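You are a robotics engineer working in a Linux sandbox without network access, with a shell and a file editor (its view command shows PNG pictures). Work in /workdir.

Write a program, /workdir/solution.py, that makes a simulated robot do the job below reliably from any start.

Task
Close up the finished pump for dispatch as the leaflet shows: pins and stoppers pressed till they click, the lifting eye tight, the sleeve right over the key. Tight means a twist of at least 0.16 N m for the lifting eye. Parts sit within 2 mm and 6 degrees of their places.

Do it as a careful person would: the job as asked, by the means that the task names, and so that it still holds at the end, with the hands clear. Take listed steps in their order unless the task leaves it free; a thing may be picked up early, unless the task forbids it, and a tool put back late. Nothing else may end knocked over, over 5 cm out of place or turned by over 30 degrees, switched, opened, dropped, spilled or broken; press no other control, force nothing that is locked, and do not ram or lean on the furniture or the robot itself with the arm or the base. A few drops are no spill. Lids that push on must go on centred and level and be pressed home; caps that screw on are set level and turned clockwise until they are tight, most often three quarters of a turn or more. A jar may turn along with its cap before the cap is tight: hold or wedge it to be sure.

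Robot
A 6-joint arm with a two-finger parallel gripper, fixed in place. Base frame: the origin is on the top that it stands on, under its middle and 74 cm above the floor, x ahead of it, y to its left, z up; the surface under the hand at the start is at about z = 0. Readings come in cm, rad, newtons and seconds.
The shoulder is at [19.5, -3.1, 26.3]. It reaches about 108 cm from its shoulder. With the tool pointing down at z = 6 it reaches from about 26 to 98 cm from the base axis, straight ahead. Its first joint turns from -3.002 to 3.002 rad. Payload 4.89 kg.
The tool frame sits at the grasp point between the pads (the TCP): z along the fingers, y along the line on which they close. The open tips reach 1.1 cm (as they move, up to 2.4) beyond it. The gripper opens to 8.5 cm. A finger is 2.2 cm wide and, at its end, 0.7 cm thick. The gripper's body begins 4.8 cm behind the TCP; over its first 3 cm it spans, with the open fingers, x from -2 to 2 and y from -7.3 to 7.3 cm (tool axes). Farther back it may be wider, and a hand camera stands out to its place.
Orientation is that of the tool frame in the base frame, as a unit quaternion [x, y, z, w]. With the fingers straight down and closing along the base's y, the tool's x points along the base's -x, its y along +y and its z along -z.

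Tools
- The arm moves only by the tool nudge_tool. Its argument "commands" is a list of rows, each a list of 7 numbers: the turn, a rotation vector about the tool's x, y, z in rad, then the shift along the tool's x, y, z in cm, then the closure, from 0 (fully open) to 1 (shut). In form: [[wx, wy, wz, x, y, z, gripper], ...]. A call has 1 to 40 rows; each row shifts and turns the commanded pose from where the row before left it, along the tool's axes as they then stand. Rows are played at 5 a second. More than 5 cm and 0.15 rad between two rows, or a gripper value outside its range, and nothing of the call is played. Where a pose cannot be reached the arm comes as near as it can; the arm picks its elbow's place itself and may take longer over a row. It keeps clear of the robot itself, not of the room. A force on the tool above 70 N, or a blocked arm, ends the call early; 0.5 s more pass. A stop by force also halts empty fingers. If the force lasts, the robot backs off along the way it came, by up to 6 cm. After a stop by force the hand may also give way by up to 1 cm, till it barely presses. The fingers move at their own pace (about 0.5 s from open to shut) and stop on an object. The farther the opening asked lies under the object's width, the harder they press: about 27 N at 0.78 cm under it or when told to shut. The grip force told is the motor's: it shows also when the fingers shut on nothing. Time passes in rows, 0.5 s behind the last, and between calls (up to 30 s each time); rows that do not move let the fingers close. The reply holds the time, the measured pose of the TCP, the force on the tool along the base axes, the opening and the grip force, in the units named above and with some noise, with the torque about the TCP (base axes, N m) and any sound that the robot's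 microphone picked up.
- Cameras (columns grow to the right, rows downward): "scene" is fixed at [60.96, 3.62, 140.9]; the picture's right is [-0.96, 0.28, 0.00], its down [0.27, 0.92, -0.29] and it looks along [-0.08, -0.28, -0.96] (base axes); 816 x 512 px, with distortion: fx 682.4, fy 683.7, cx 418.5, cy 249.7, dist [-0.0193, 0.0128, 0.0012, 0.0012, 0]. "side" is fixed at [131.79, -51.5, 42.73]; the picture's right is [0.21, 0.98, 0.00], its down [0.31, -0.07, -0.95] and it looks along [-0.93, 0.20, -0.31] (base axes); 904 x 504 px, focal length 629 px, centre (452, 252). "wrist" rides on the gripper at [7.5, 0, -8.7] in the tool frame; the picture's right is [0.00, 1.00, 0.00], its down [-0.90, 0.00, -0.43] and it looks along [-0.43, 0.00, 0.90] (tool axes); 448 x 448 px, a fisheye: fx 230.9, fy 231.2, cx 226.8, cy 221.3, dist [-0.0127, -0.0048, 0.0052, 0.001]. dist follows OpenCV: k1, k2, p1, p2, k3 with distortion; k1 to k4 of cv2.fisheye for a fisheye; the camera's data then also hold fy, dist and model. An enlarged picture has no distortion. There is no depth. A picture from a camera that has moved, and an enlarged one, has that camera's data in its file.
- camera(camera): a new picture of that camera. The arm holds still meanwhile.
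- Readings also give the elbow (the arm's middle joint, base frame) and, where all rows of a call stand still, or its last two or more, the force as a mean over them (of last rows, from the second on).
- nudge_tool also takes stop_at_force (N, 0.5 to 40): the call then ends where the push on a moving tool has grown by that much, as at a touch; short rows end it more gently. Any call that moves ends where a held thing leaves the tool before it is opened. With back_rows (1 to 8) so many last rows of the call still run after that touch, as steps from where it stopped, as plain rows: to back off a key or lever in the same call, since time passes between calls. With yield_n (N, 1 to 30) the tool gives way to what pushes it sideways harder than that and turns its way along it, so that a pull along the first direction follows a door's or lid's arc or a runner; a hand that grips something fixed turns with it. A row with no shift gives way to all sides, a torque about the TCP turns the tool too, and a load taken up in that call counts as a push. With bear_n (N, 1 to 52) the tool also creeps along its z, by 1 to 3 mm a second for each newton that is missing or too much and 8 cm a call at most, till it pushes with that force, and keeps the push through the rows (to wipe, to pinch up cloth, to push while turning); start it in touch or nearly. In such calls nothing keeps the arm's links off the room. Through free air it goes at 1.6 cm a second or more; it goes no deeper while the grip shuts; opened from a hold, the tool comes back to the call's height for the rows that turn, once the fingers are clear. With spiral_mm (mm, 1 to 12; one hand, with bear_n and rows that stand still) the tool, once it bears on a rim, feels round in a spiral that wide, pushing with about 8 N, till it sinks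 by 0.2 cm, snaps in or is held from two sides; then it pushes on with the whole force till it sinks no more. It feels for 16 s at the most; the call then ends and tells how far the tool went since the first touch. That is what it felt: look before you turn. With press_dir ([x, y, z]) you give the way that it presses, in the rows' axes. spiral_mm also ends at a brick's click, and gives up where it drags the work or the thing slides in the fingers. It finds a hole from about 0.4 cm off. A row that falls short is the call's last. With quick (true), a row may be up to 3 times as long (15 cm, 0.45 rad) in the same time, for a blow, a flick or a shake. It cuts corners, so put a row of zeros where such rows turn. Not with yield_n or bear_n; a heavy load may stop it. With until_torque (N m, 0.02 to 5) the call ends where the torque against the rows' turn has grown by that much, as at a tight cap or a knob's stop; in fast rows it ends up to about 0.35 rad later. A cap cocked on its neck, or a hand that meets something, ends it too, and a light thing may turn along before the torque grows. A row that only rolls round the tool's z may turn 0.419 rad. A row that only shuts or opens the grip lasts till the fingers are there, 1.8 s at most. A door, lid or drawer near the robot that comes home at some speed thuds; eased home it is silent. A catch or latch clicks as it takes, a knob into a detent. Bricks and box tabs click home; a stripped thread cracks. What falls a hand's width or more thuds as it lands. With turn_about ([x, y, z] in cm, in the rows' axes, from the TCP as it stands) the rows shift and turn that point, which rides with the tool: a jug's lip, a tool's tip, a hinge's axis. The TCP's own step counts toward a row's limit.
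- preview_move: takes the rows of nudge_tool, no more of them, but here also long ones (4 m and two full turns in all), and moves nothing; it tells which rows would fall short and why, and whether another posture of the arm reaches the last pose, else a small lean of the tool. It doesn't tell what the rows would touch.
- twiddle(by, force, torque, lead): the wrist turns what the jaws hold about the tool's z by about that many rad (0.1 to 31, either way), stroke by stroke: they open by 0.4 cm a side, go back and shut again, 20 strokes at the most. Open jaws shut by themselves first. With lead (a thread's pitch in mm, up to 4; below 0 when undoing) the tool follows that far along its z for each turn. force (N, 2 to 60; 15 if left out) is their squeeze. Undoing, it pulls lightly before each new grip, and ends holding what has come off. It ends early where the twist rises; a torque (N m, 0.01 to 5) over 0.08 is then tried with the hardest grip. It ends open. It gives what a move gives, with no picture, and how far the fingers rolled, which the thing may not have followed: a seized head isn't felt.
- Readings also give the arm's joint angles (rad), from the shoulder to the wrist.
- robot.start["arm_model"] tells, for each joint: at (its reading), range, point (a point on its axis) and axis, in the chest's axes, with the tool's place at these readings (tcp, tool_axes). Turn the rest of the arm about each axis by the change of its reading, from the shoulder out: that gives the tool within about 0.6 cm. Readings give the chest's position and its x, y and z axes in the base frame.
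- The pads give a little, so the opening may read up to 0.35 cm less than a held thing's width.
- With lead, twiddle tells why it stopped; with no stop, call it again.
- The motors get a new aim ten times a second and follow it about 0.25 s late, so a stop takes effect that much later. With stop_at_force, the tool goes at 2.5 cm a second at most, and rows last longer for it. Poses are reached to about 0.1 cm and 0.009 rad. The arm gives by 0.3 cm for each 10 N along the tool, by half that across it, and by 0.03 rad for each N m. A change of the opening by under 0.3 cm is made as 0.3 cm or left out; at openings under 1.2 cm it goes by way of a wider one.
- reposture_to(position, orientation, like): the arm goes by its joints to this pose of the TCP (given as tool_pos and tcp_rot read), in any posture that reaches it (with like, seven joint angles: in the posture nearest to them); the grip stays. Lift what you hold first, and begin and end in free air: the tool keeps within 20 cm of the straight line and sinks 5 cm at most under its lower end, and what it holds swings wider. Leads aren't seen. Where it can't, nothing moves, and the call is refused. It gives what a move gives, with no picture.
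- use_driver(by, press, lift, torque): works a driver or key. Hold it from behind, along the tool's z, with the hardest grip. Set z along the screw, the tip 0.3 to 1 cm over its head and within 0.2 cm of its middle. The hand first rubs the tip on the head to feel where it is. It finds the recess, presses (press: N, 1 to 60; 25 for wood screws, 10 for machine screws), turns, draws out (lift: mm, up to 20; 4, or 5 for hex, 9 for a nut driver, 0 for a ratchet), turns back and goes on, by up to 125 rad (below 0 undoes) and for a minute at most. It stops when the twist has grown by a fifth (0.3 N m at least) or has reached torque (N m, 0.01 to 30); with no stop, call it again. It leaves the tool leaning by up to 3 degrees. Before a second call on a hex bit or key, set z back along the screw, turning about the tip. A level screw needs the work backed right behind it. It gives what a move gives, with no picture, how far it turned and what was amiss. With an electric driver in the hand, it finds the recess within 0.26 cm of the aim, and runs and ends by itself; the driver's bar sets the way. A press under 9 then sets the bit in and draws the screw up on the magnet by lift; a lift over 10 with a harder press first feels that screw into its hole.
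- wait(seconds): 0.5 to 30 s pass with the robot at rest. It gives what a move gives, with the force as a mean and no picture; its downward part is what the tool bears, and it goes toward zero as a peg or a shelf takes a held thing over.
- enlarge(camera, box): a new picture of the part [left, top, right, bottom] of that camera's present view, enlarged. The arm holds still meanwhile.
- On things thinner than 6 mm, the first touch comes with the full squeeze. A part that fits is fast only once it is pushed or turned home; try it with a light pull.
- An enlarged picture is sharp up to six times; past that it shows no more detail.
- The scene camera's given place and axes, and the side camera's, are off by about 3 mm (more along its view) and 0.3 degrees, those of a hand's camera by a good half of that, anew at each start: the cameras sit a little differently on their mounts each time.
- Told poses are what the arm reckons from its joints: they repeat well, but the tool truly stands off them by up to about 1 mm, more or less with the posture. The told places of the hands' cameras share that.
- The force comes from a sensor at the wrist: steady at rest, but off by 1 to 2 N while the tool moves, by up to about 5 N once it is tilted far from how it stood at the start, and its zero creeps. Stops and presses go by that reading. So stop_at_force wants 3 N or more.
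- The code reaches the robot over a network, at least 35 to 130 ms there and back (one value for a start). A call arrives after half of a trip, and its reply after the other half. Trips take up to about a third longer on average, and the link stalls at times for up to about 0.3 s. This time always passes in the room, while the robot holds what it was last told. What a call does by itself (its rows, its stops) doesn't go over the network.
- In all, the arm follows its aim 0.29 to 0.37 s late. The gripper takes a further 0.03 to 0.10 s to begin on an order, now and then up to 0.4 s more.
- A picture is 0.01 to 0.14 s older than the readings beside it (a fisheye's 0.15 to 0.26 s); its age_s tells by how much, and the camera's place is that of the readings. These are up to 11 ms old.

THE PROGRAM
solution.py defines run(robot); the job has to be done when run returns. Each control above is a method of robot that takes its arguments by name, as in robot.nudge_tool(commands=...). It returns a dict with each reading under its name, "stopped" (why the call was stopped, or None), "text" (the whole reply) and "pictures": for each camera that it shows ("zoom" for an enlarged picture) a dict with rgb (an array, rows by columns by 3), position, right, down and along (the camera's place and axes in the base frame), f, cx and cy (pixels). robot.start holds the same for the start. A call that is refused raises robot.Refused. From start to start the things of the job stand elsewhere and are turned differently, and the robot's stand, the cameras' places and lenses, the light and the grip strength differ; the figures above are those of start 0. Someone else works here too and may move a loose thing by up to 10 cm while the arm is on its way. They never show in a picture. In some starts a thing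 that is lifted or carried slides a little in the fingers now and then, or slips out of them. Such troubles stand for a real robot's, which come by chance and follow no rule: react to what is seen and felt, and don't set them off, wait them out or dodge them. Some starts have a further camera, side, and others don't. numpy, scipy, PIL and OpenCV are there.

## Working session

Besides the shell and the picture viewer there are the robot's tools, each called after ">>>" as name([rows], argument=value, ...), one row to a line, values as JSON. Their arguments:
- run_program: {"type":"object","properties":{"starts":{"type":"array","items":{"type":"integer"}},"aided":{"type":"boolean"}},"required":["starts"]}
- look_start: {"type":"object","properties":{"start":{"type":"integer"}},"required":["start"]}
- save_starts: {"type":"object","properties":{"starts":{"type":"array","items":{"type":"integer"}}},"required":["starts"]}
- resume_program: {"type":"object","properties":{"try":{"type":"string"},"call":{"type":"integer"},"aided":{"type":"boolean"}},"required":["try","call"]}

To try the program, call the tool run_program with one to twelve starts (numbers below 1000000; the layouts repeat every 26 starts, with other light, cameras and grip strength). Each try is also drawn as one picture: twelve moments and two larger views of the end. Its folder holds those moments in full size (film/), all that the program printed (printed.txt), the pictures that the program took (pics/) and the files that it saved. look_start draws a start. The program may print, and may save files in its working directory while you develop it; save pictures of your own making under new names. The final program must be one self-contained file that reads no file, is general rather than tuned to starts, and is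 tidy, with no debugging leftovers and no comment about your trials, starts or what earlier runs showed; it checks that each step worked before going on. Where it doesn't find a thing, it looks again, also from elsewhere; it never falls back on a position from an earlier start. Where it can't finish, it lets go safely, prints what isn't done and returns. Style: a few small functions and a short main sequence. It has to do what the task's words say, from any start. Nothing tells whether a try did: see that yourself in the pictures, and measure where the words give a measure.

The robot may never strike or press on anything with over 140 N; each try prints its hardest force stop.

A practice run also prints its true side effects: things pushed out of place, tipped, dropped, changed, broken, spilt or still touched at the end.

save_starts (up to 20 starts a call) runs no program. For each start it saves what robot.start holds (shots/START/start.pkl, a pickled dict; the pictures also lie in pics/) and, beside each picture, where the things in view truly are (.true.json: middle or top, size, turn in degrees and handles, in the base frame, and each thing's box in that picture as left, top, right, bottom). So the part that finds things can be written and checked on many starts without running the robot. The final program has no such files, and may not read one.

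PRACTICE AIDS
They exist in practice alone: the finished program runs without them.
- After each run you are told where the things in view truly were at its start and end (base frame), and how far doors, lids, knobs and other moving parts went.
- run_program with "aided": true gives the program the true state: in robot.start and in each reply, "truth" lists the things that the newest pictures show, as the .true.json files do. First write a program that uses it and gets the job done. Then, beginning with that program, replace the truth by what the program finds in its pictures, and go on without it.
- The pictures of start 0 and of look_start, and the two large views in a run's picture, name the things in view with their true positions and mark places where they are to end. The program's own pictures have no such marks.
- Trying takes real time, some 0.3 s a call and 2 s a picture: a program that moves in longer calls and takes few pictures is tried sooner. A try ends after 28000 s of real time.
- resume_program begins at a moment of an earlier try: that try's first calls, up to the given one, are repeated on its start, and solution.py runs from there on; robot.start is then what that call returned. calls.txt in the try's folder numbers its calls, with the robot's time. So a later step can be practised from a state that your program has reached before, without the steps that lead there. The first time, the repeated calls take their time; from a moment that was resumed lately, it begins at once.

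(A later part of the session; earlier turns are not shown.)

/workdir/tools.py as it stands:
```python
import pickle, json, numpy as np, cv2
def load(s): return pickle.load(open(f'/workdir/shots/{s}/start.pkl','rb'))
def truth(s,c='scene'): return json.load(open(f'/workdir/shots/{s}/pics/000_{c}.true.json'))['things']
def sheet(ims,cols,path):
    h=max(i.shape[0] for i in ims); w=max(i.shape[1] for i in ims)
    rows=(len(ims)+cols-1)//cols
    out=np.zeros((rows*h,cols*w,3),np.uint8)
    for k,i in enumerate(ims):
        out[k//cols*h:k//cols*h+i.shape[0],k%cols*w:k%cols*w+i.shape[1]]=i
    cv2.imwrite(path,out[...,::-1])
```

View /workdir/v/sc0.png

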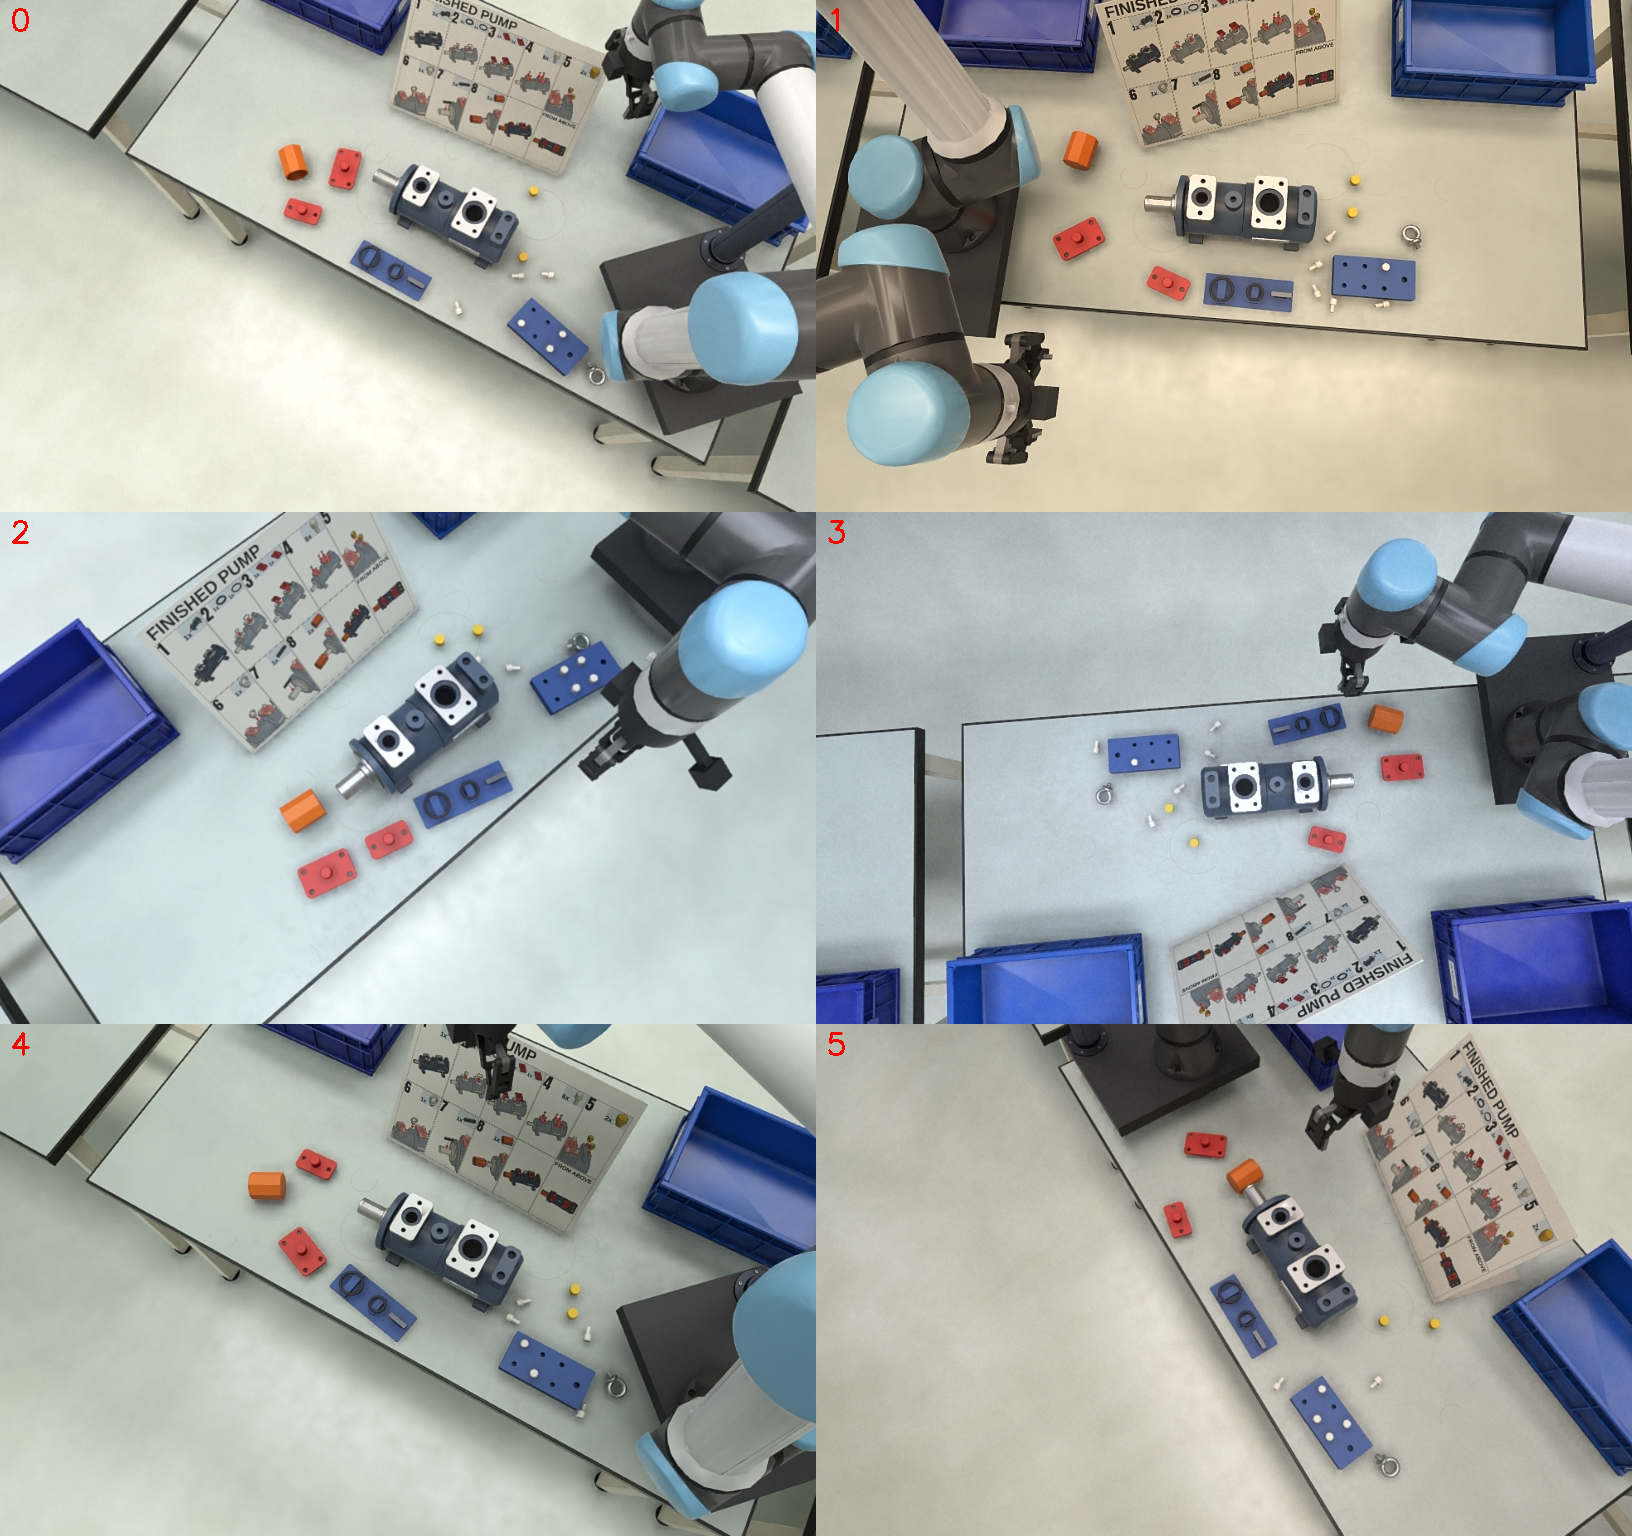

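View /workdir/v/sc6.png

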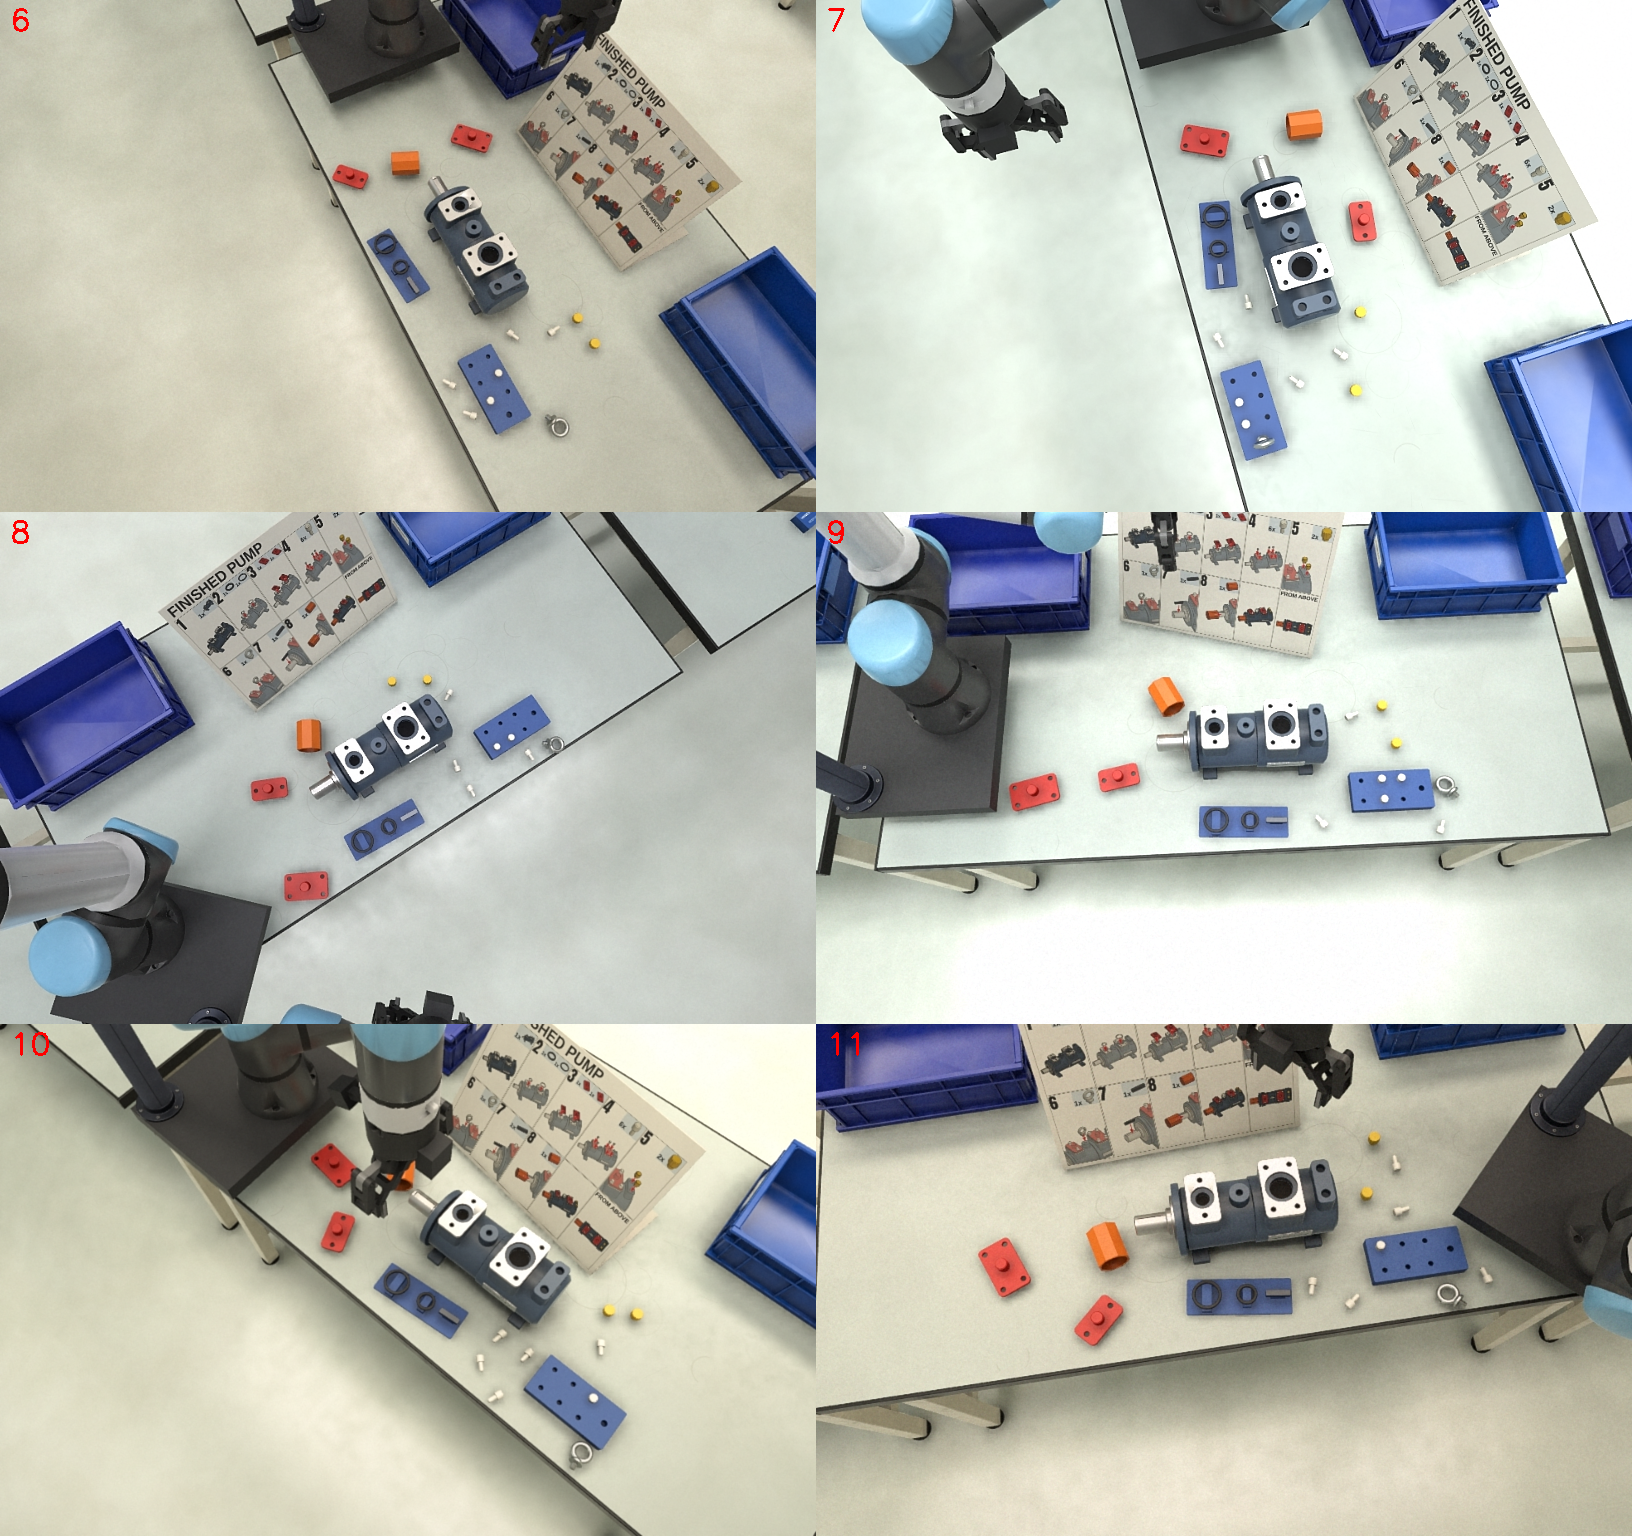

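View /workdir/v/sc12.png

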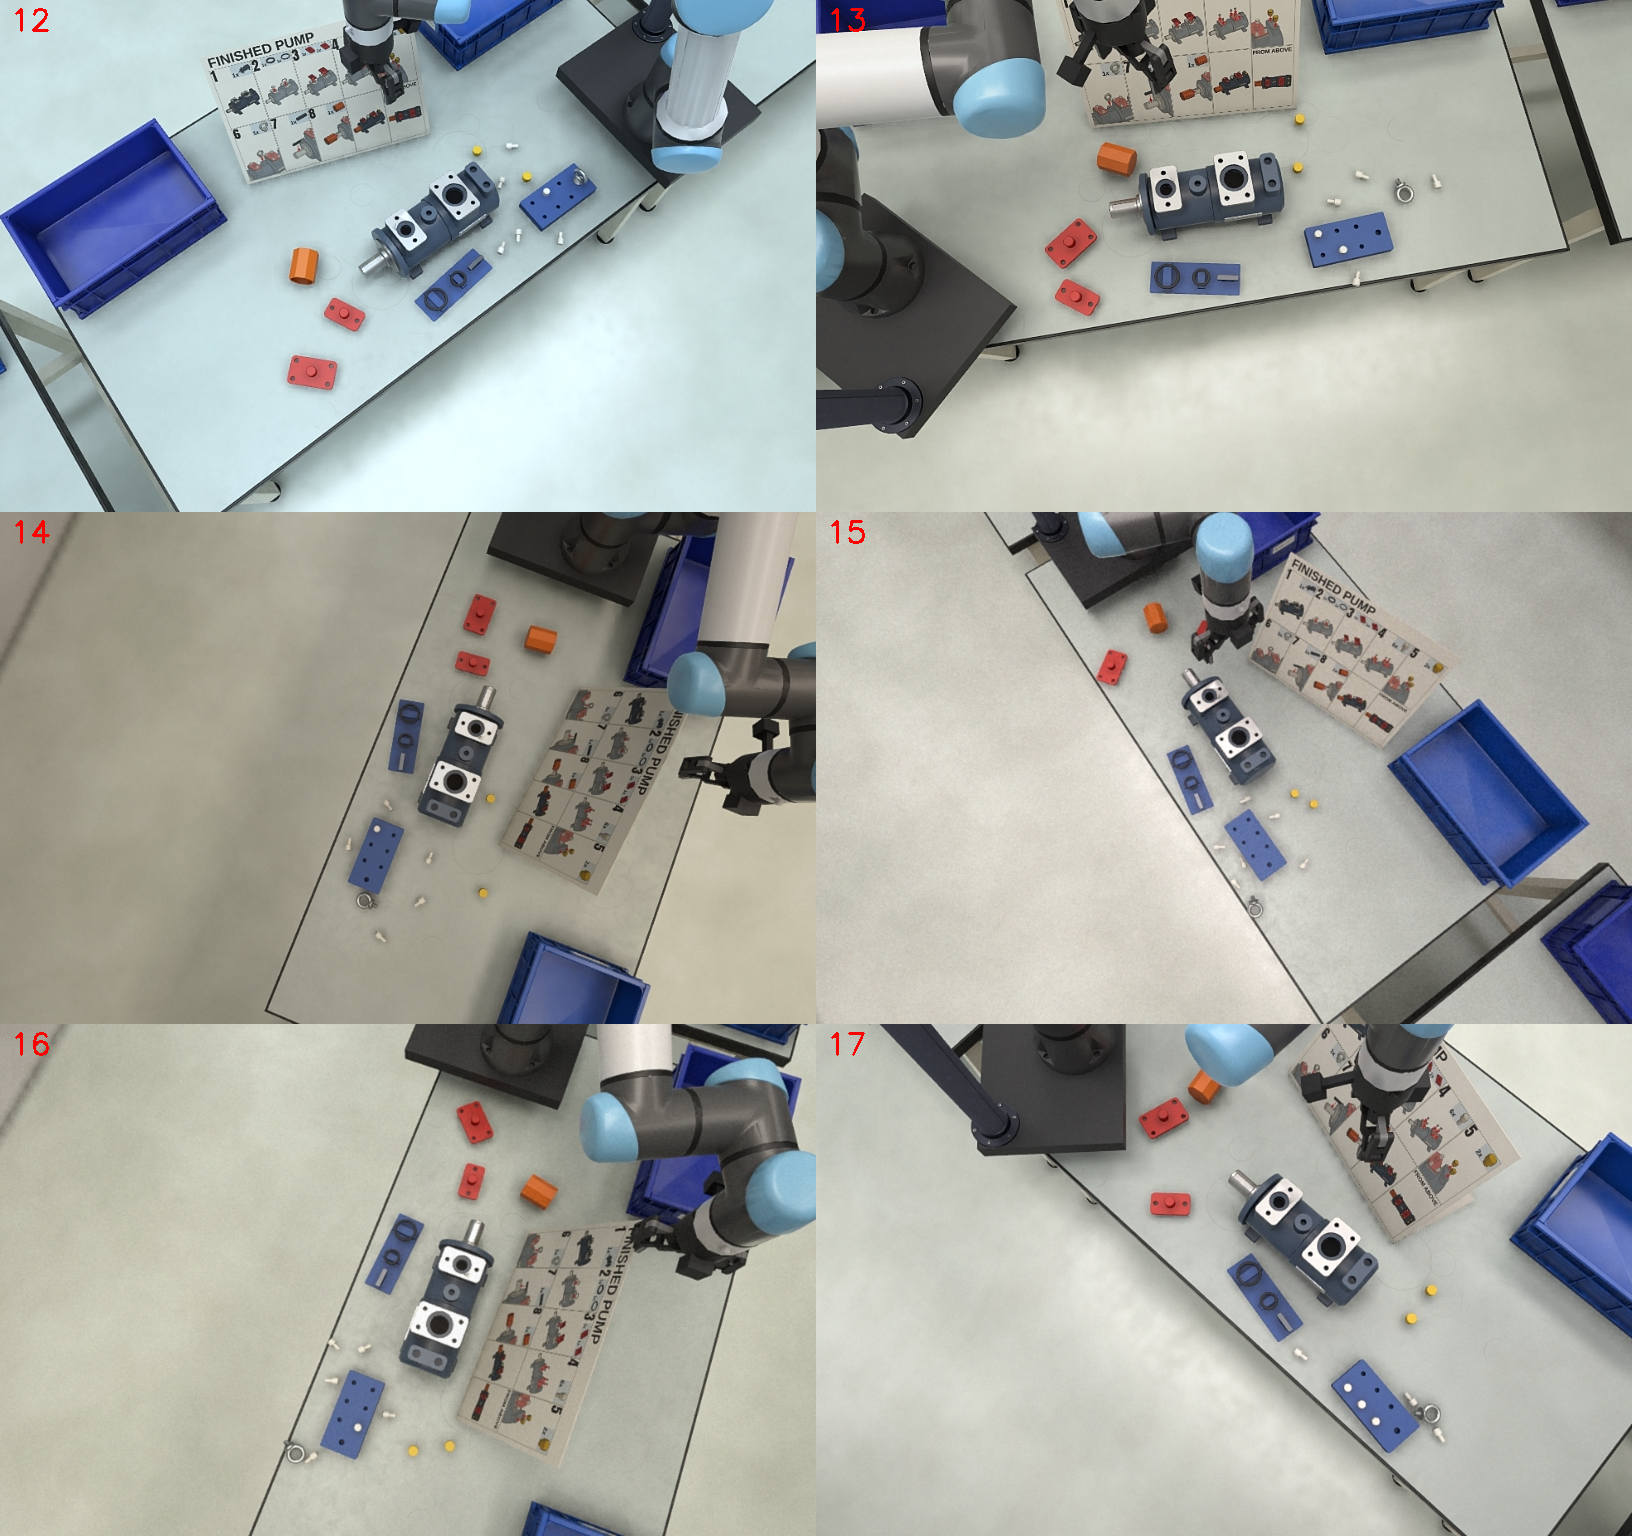

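View /workdir/v/sc18.png

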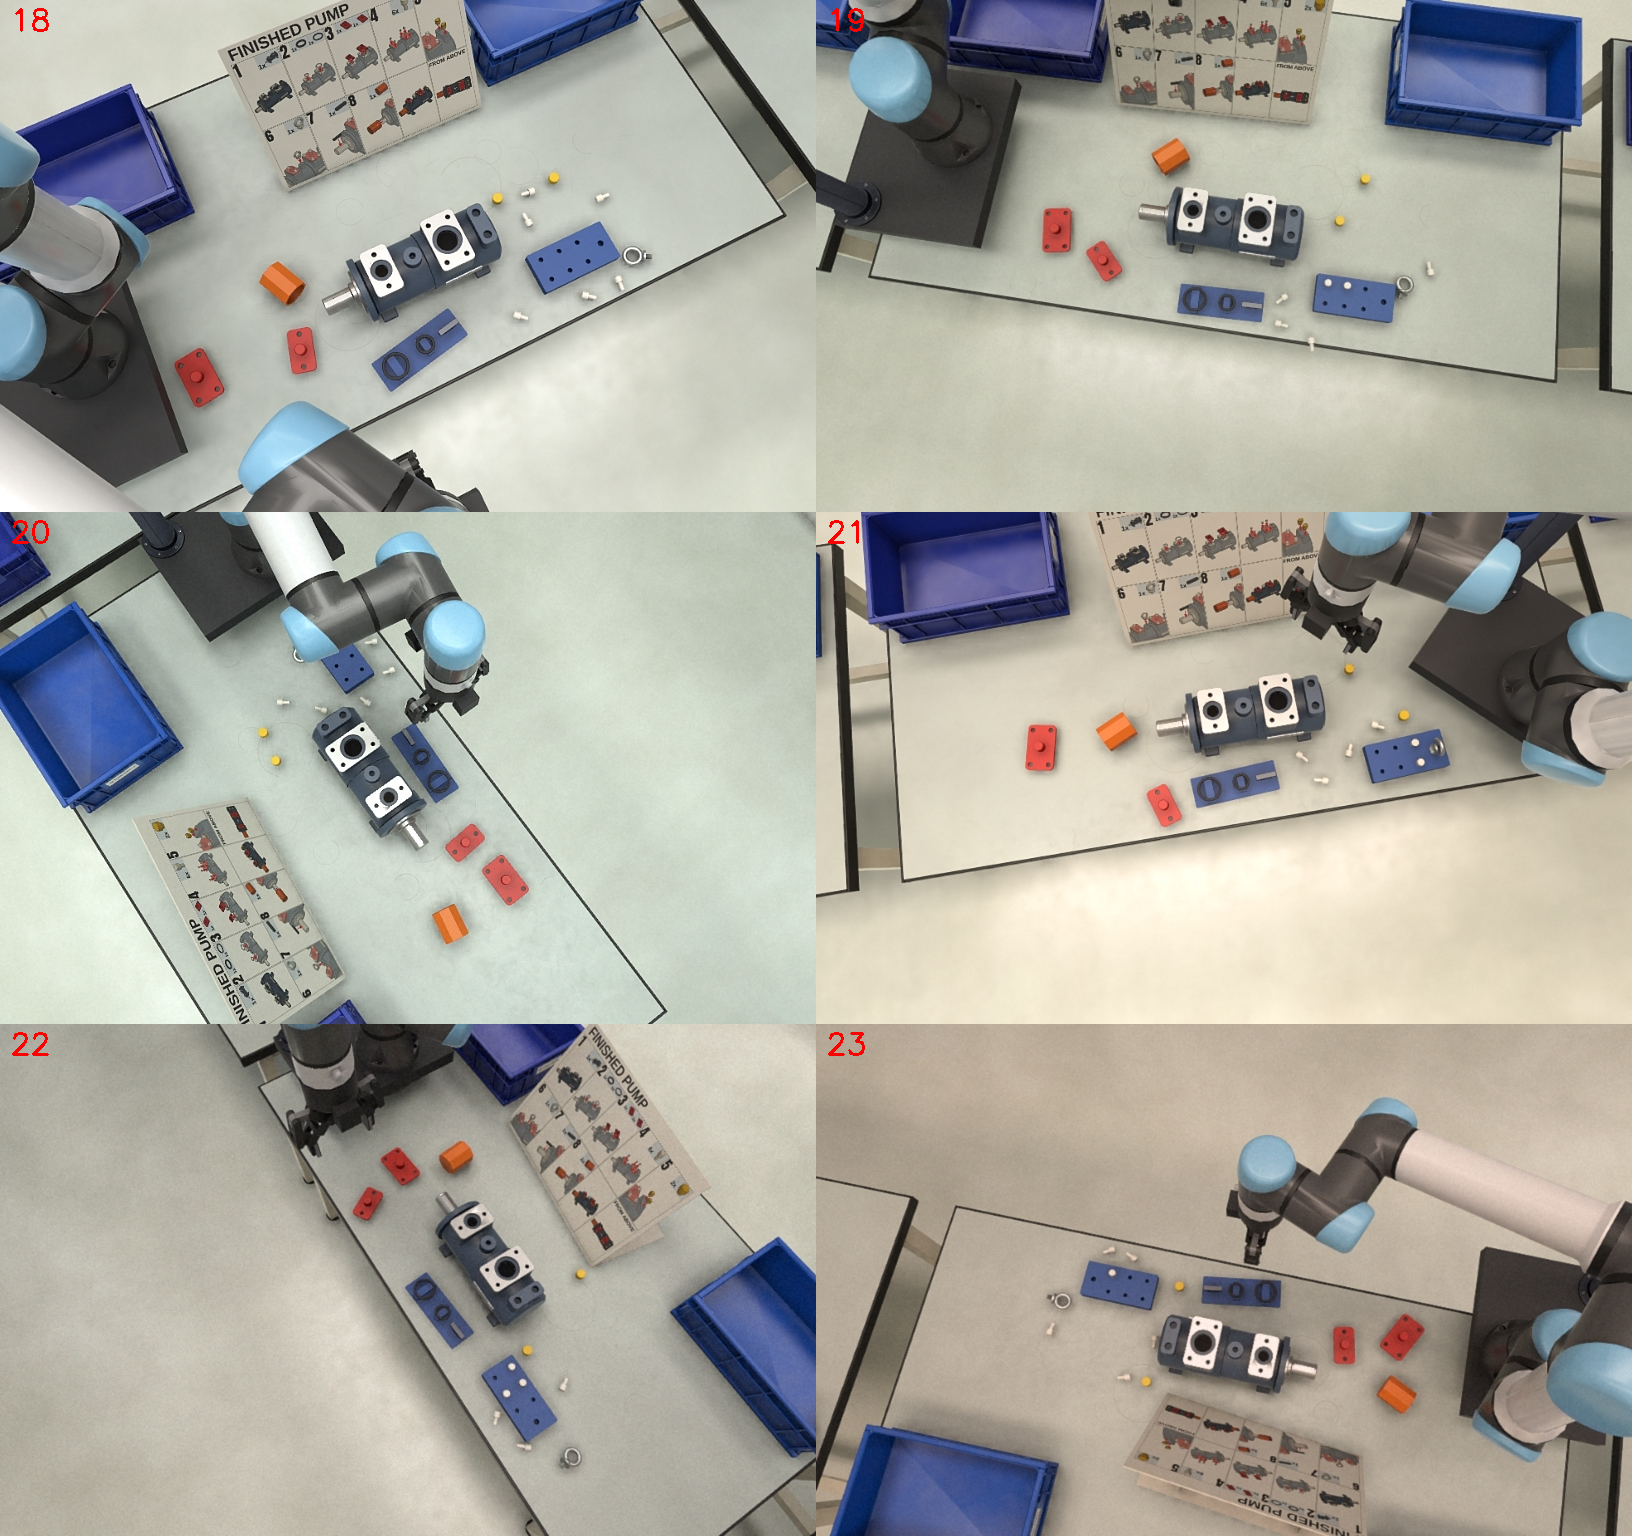

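View /workdir/v/sc24.png

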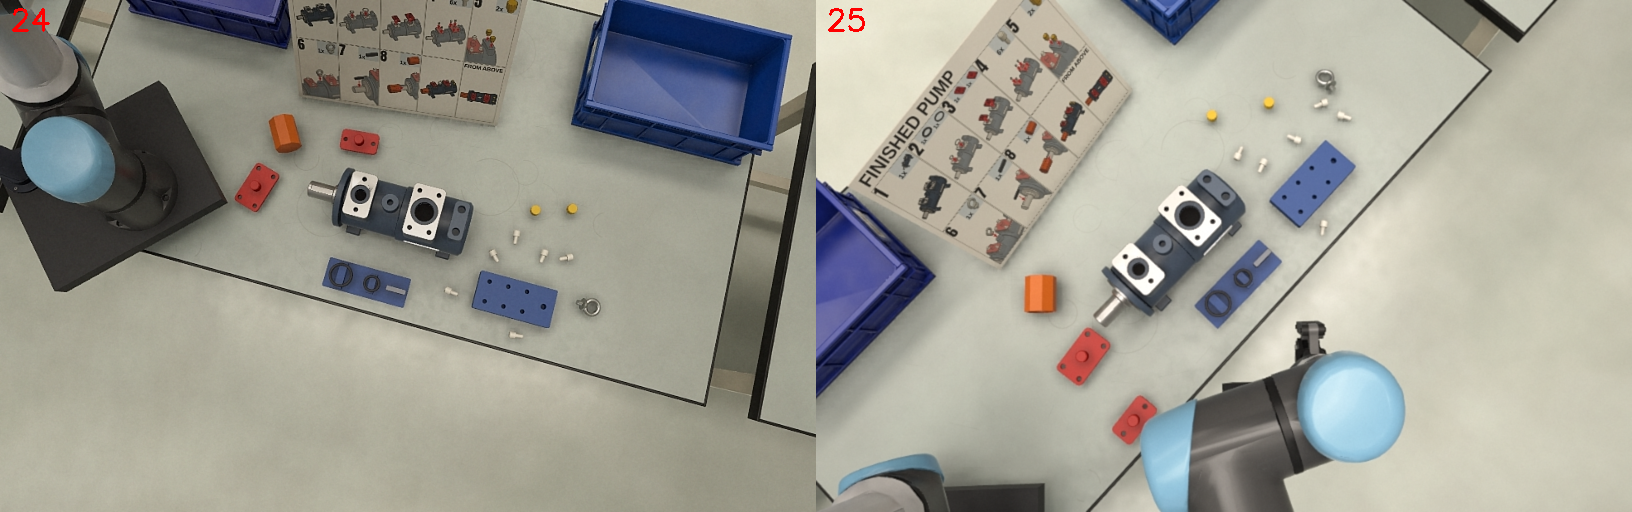

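```bash
cd /workdir; cat > solution.py <<'E'
import numpy as np, cv2, pickle
def run(robot):
    k=0
    def z(cam,box):
        nonlocal k
        r=robot.enlarge(camera=cam,box=box)
        p=r['pictures']['zoom']
        print(k,cam,box,{a:(b.shape if a=='rgb' else b) for a,b in p.items()}, r['t'])
        k+=1
        return r
    r=z('side',[80,130,360,370])
    print(r['text']); print(r.get('truth'))
    z('side',[90,160,230,270]); z('side',[200,150,340,260]); z('side',[130,250,270,360]); z('side',[230,210,370,320])
    z('side',[295,215,465,355]); z('side',[395,310,535,400]); z('side',[170,370,370,480]); z('side',[460,240,610,335])
    z('scene',[360,140,530,280]); z('scene',[340,225,476,325]); z('scene',[270,130,380,235]); z('scene',[495,290,631,395]); z('scene',[490,175,590,290])
    z('wrist',[190,260,310,360])
E
```

```text
(no output)
```

>>> run_program(starts=[0], aided=true)

```text
start 0: the program crashed; ended at 0 s after 1 calls; force stops 0; side effects: none; picture: runs/003_start0/film.png
truly, at the start (base frame, cm): large port seal middle [59.2, -38.2, 1.7], turned 134.0 degrees; large port cover middle [59.0, -59.5, 1.5], turned -29.0 degrees; small port seal middle [54.8, -33.6, 1.7], turned 134.0 degrees; small port cover middle [70.4, -52.3, 1.5], turned -124.0 degrees; shaft key middle [51.4, -30.0, 1.9], turned 134.0 degrees; shaft sleeve middle [69.7, -63.5, 2.5], turned 92.0 degrees; push pin middle [33.2, -15.5, 1.9], turned 120.0 degrees; push pin middle [44.4, -22.5, 0.7], turned 177.0 degrees; push pin middle [29.3, -9.0, 1.9], turned 120.0 degrees; push pin middle [30.3, -25.6, 0.7], turned -105.0 degrees; push pin middle [24.1, -24.1, 0.7], turned -118.0 degrees; push pin middle [25.9, -11.0, 1.9], turned 120.0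 degrees; dust stopper middle [20.9, -42.5, 1.1], turned 18.0 degrees; dust stopper middle [28.0, -29.0, 1.1], turned -142.0 degrees; lifting eye middle [21.8, -1.8, 0.9], turned 16.0 degrees; leaflet middle [23.4, -65.5, 13.3], turned 139.0 degrees
truly, at the end (base frame, cm): large port seal middle [59.2, -38.2, 1.7], turned 134.0 degrees; large port cover middle [59.0, -59.5, 1.5], turned -29.0 degrees; small port seal middle [54.8, -33.6, 1.7], turned 134.0 degrees; small port cover middle [70.4, -52.3, 1.5], turned -124.0 degrees; shaft key middle [51.4, -30.0, 1.9], turned 134.0 degrees; shaft sleeve middle [69.7, -63.5, 2.5], turned 92.0 degrees; push pin middle [33.2, -15.5, 1.9], turned 120.0 degrees; push pin middle [44.4, -22.5, 0.7], turned 177.0 degrees; push pin middle [29.3, -9.0, 1.9], turned 120.0 degrees; push pin middle [30.3, -25.6, 0.7], turned -105.0 degrees; push pin middle [24.1, -24.1, 0.7], turned -118.0 degrees; push pin middle [25.9, -11.0, 1.9], turned 120.0 degrees; dust stopper middle [20.9, -42.5, 1.1], turned 18.0 degrees; dust stopper middle [28.0, -29.0, 1.1], turned -142.0 degrees; lifting eye middle [21.8, -1.8, 0.9], turned 16.0 degrees; leaflet middle [23.4, -65.5, 13.3], turned 139.0 degrees
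Traceback (most recent call last):
  File "solution.py", line 11, in run
    r=z('side',[80,130,360,370])
  File "solution.py", line 8, in z
    print(k,cam,box,{a:(b.shape if a=='rgb' else b) for a,b in p.items()}, r['t'])
                                                                           ~^^^^^
KeyError: 't'
```

```bash
cd /workdir; sed -i "s/, r\['t'\])/, list(r))/" solution.py; ls runs/003_start0 runs/003_start0/*
```

```text
runs/003_start0/calls.txt
runs/003_start0/film.png
runs/003_start0/printed.txt
runs/003_start0/solution.py

runs/003_start0:
calls.txt
film
film.png
pics
printed.txt
solution.py

runs/003_start0/film:
00_0s.png
01_0s.png
02_0s.png
03_0s.png
04_0s.png
05_0s.png
06_0s.png
07_0s.png
08_0s.png
09_0s.png
10_0s.png
11_0s.png

runs/003_start0/pics:
000_scene.json
000_scene.png
000_side.json
000_side.png
000_wrist.json
000_wrist.png
001_zoom.json
001_zoom.png
```

>>> run_program(starts=[0], aided=true)

```text
start 0: the program ran to its end; ended at 2 s after 15 calls; force stops 0; side effects: none; picture: runs/004_start0/film.png
truly, at the start (base frame, cm): large port seal middle [59.2, -38.2, 1.7], turned 134.0 degrees; large port cover middle [59.0, -59.5, 1.5], turned -29.0 degrees; small port seal middle [54.8, -33.6, 1.7], turned 134.0 degrees; small port cover middle [70.4, -52.3, 1.5], turned -124.0 degrees; shaft key middle [51.4, -30.0, 1.9], turned 134.0 degrees; shaft sleeve middle [69.7, -63.5, 2.5], turned 92.0 degrees; push pin middle [33.2, -15.5, 1.9], turned 120.0 degrees; push pin middle [44.4, -22.5, 0.7], turned 177.0 degrees; push pin middle [29.3, -9.0, 1.9], turned 120.0 degrees; push pin middle [30.3, -25.6, 0.7], turned -105.0 degrees; push pin middle [24.1, -24.1, 0.7], turned -118.0 degrees;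 push pin middle [25.9, -11.0, 1.9], turned 120.0 degrees; dust stopper middle [20.9, -42.5, 1.1], turned 18.0 degrees; dust stopper middle [28.0, -29.0, 1.1], turned -142.0 degrees; lifting eye middle [21.8, -1.8, 0.9], turned 16.0 degrees; leaflet middle [23.4, -65.5, 13.3], turned 139.0 degrees
truly, at the end (base frame, cm): large port seal middle [59.2, -38.2, 1.7], turned 134.0 degrees; large port cover middle [59.0, -59.5, 1.5], turned -29.0 degrees; small port seal middle [54.8, -33.6, 1.7], turned 134.0 degrees; small port cover middle [70.4, -52.3, 1.5], turned -124.0 degrees; shaft key middle [51.4, -30.0, 1.9], turned 134.0 degrees; shaft sleeve middle [69.7, -63.5, 2.5], turned 92.0 degrees; push pin middle [33.2, -15.5, 1.9], turned 120.0 degrees; push pin middle [44.4, -22.5, 0.7], turned 177.0 degrees; push pin middle [29.3, -9.0, 1.9], turned 120.0 degrees; push pin middle [30.3, -25.6, 0.7], turned -105.0 degrees; push pin middle [24.1, -24.1, 0.7], turned -118.0 degrees; push pin middle [25.9, -11.0, 1.9], turned 120.0 degrees; dust stopper middle [20.9, -42.5, 1.1], turned 18.0 degrees; dust stopper middle [28.0, -29.0, 1.1], turned -142.0 degrees; lifting eye middle [21.8, -1.8, 0.9], turned 16.0 degrees; leaflet middle [23.4, -65.5, 13.3], turned 139.0 degrees
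 -0.065 , -0.9495]), 'along': array([-0.9289,  0.1967, -0.3138]), 'f': 3337.8, 'cx': 11.7, 'cy': 63.7, 'age_s': 0.042, 'rgb': (504, 904, 3)} ['stopped', 'text', '5.31 times; it has an f, cx and cy of its own', 'truth', 'pictures']
9 scene [360, 140, 530, 280] {'position': array([ 60.96,   3.62, 140.9 ]), 'right': array([-0.9597,  0.281 ,  0.    ]), 'down': array([ 0.2689,  0.9183, -0.2906]), 'along': array([-0.0817, -0.2789, -0.9568]), 'f': 2488.5, 'cx': 311.5, 'cy': 399.7, 'age_s': 0.052, 'rgb': (510, 816, 3)} ['stopped', 'text', '3.65 times; it has an f, cx and cy of its own', 'truth', 'pictures']
10 scene [340, 225, 476, 325] {'position': array([ 60.96,   3.62, 140.9 ]), 'right': array([-0.9597,  0.281 ,  0.    ]), 'down': array([ 0.2689,  0.9183, -0.2906]), 'along': array([-0.0817, -0.2789, -0.9568]), 'f': 3486.3, 'cx': 461.8, 'cy': 125.9, 'age_s': 0.045, 'rgb': (510, 816, 3)} ['stopped', 'text', '5.11 times; it has an f, cx and cy of its own', 'truth', 'pictures']
11 scene [270, 130, 380, 235] {'position': array([ 60.96,   3.62, 140.9 ]), 'right': array([-0.9597,  0.281 ,  0.    ]), 'down': array([ 0.2689,  0.9183, -0.2906]), 'along': array([-0.0817, -0.2789, -0.9568]), 'f': 3310.1, 'cx': 862.5, 'cy': 581.2, 'age_s': 0.051, 'rgb': (510, 816, 3)} ['stopped', 'text', '4.85 times; it has an f, cx and cy of its own', 'truth', 'pictures']
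12 scene [495, 290, 631, 395] {'position': array([ 60.96,   3.62, 140.9 ]), 'right': array([-0.9597,  0.281 ,  0.    ]), 'down': array([ 0.2689,  0.9183, -0.2906]), 'along': array([-0.0817, -0.2789, -0.9568]), 'f': 3317.9, 'cx': -295.1, 'cy': -195.6, 'age_s': 0.034, 'rgb': (510, 816, 3)} ['stopped', 'text', '4.86 times; it has an f, cx and cy of its own', 'truth', 'pictures']
13 scene [490, 175, 590, 290] {'position': array([ 60.96,   3.62, 140.9 ]), 'right': array([-0.9597,  0.281 ,  0.    ]), 'down': array([ 0.2689,  0.9183, -0.2906]), 'along': array([-0.0817, -0.2789, -0.9568]), 'f': 3030.0, 'cx': -131.8, 'cy': 331.4, 'age_s': 0.027, 'rgb': (510, 816, 3)} ['stopped', 'text', '4.44 times; it has an f, cx and cy of its own', 'truth', 'pictures']
14 wrist [190, 260, 310, 360] {'position': array([  2.04, -45.08,  43.11]), 'right': array([-9.e-04,  1.e+00, -2.e-04]), 'down': array([0.9028, 0.001 , 0.4301]), 'along': array([ 4.301e-01,  3.000e-04, -9.028e-01]), 'f': 720.0, 'cx': 132.8, 'cy': -99.6, 'age_s': 0.181, 'rgb': (448, 448, 3)} ['stopped', 'text', '3.12 times; it has an f, cx and cy of its own', 'truth', 'pictures']
```

```bash
cd /workdir; head -c 1500 runs/004_start0/printed.txt; ls runs/004_start0/pics; cat > sh.py <<'E'
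import sys,cv2
from tools import sheet
cols=int(sys.argv[2]); sc=float(sys.argv[3])
sheet([cv2.resize(cv2.imread(f)[...,::-1],None,fx=sc,fy=sc,interpolation=cv2.INTER_AREA if sc<1 else cv2.INTER_CUBIC) for f in sys.argv[4:]],cols,sys.argv[1])
E
python3 sh.py v/a.png 2 1 runs/004_start0/pics/00{2,3,4,5}_zoom.png; python3 sh.py v/b.png 2 1 runs/004_start0/pics/00{6,7,8,9}_zoom.png;  python3 sh.py v/c.png 2 1 runs/004_start0/pics/01{0,1,2,3,4,5}_zoom.png
```

```text
0 side [80, 130, 360, 370] {'position': array([131.79, -51.5 ,  42.73]), 'right': array([0.2072, 0.9783, 0.    ]), 'down': array([ 0.307 , -0.065 , -0.9495]), 'along': array([-0.9289,  0.1967, -0.3138]), 'f': 1321.2, 'cx': 939.2, 'cy': 256.2, 'age_s': 0.039, 'rgb': (504, 904, 3)} ['stopped', 'text', '2.10 times; it has an f, cx and cy of its own', 'truth', 'pictures']
2.10 times; it has an f, cx and cy of its own
[{'name': 'large port seal', 'centre': [59.2, -38.2, 1.7], 'size': [4.7, 4.7, 0.5], 'yaw': 134.0, 'tilt': 0, 'foot_top_z': [1.4, 1.9]}, {'name': 'large port cover', 'centre': [59.0, -59.5, 1.5], 'size': [5.6, 9.2, 2.9], 'yaw': -29.0, 'tilt': 0, 'foot_top_z': [0.0, 2.9]}, {'name': 'small port seal', 'centre': [54.8, -33.6, 1.7], 'size': [3.4, 3.4, 0.5], 'yaw': 134.0, 'tilt': 0, 'foot_top_z': [1.4, 1.9]}, {'name': 'small port cover', 'centre': [70.4, -52.3, 1.5], 'size': [4.4, 7.8, 2.9], 'yaw': -124.0, 'tilt': 0, 'foot_top_z': [0.0, 2.9]}, {'name': 'shaft key', 'centre': [51.4, -30.0, 1.9], 'size': [4.0, 1.0, 0.9], 'yaw': 134.0, 'tilt': 0, 'foot_top_z': [1.4, 2.3]}, {'name': 'shaft sleeve', 'centre': [69.7, -63.5, 2.5], 'size': [6.3, 5.0, 5.0], 'yaw': 92.0, 'tilt': 0, 'foot_top_z': [0.0, 5.0]}, {'name': 'push pin', 'centre': [33.2, -15.5, 1.9], 'size': [1.4, 1.4, 2.8], 'yaw': 120.0, 'tilt': 0, 'foot_top_z':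 [0.5, 3.3]}, {'name': 'push pin', 'centre': [44.4, -22.5, 0.7], 'size': [1.4, 1.4, 2.8], 'yaw': 177.0, 'tilt': 90, 'foot_top_z': [-0.2, 1.5]}, {'name': 'push pin', 000_scene.json
000_scene.png
000_side.json
000_side.png
000_wrist.json
000_wrist.png
001_zoom.json
001_zoom.png
002_zoom.json
002_zoom.png
003_zoom.json
003_zoom.png
004_zoom.json
004_zoom.png
005_zoom.json
005_zoom.png
006_zoom.json
006_zoom.png
007_zoom.json
007_zoom.png
008_zoom.json
008_zoom.png
009_zoom.json
009_zoom.png
010_zoom.json
010_zoom.png
011_zoom.json
011_zoom.png
012_zoom.json
012_zoom.png
013_zoom.json
013_zoom.png
014_zoom.json
014_zoom.png
015_zoom.json
015_zoom.png
```

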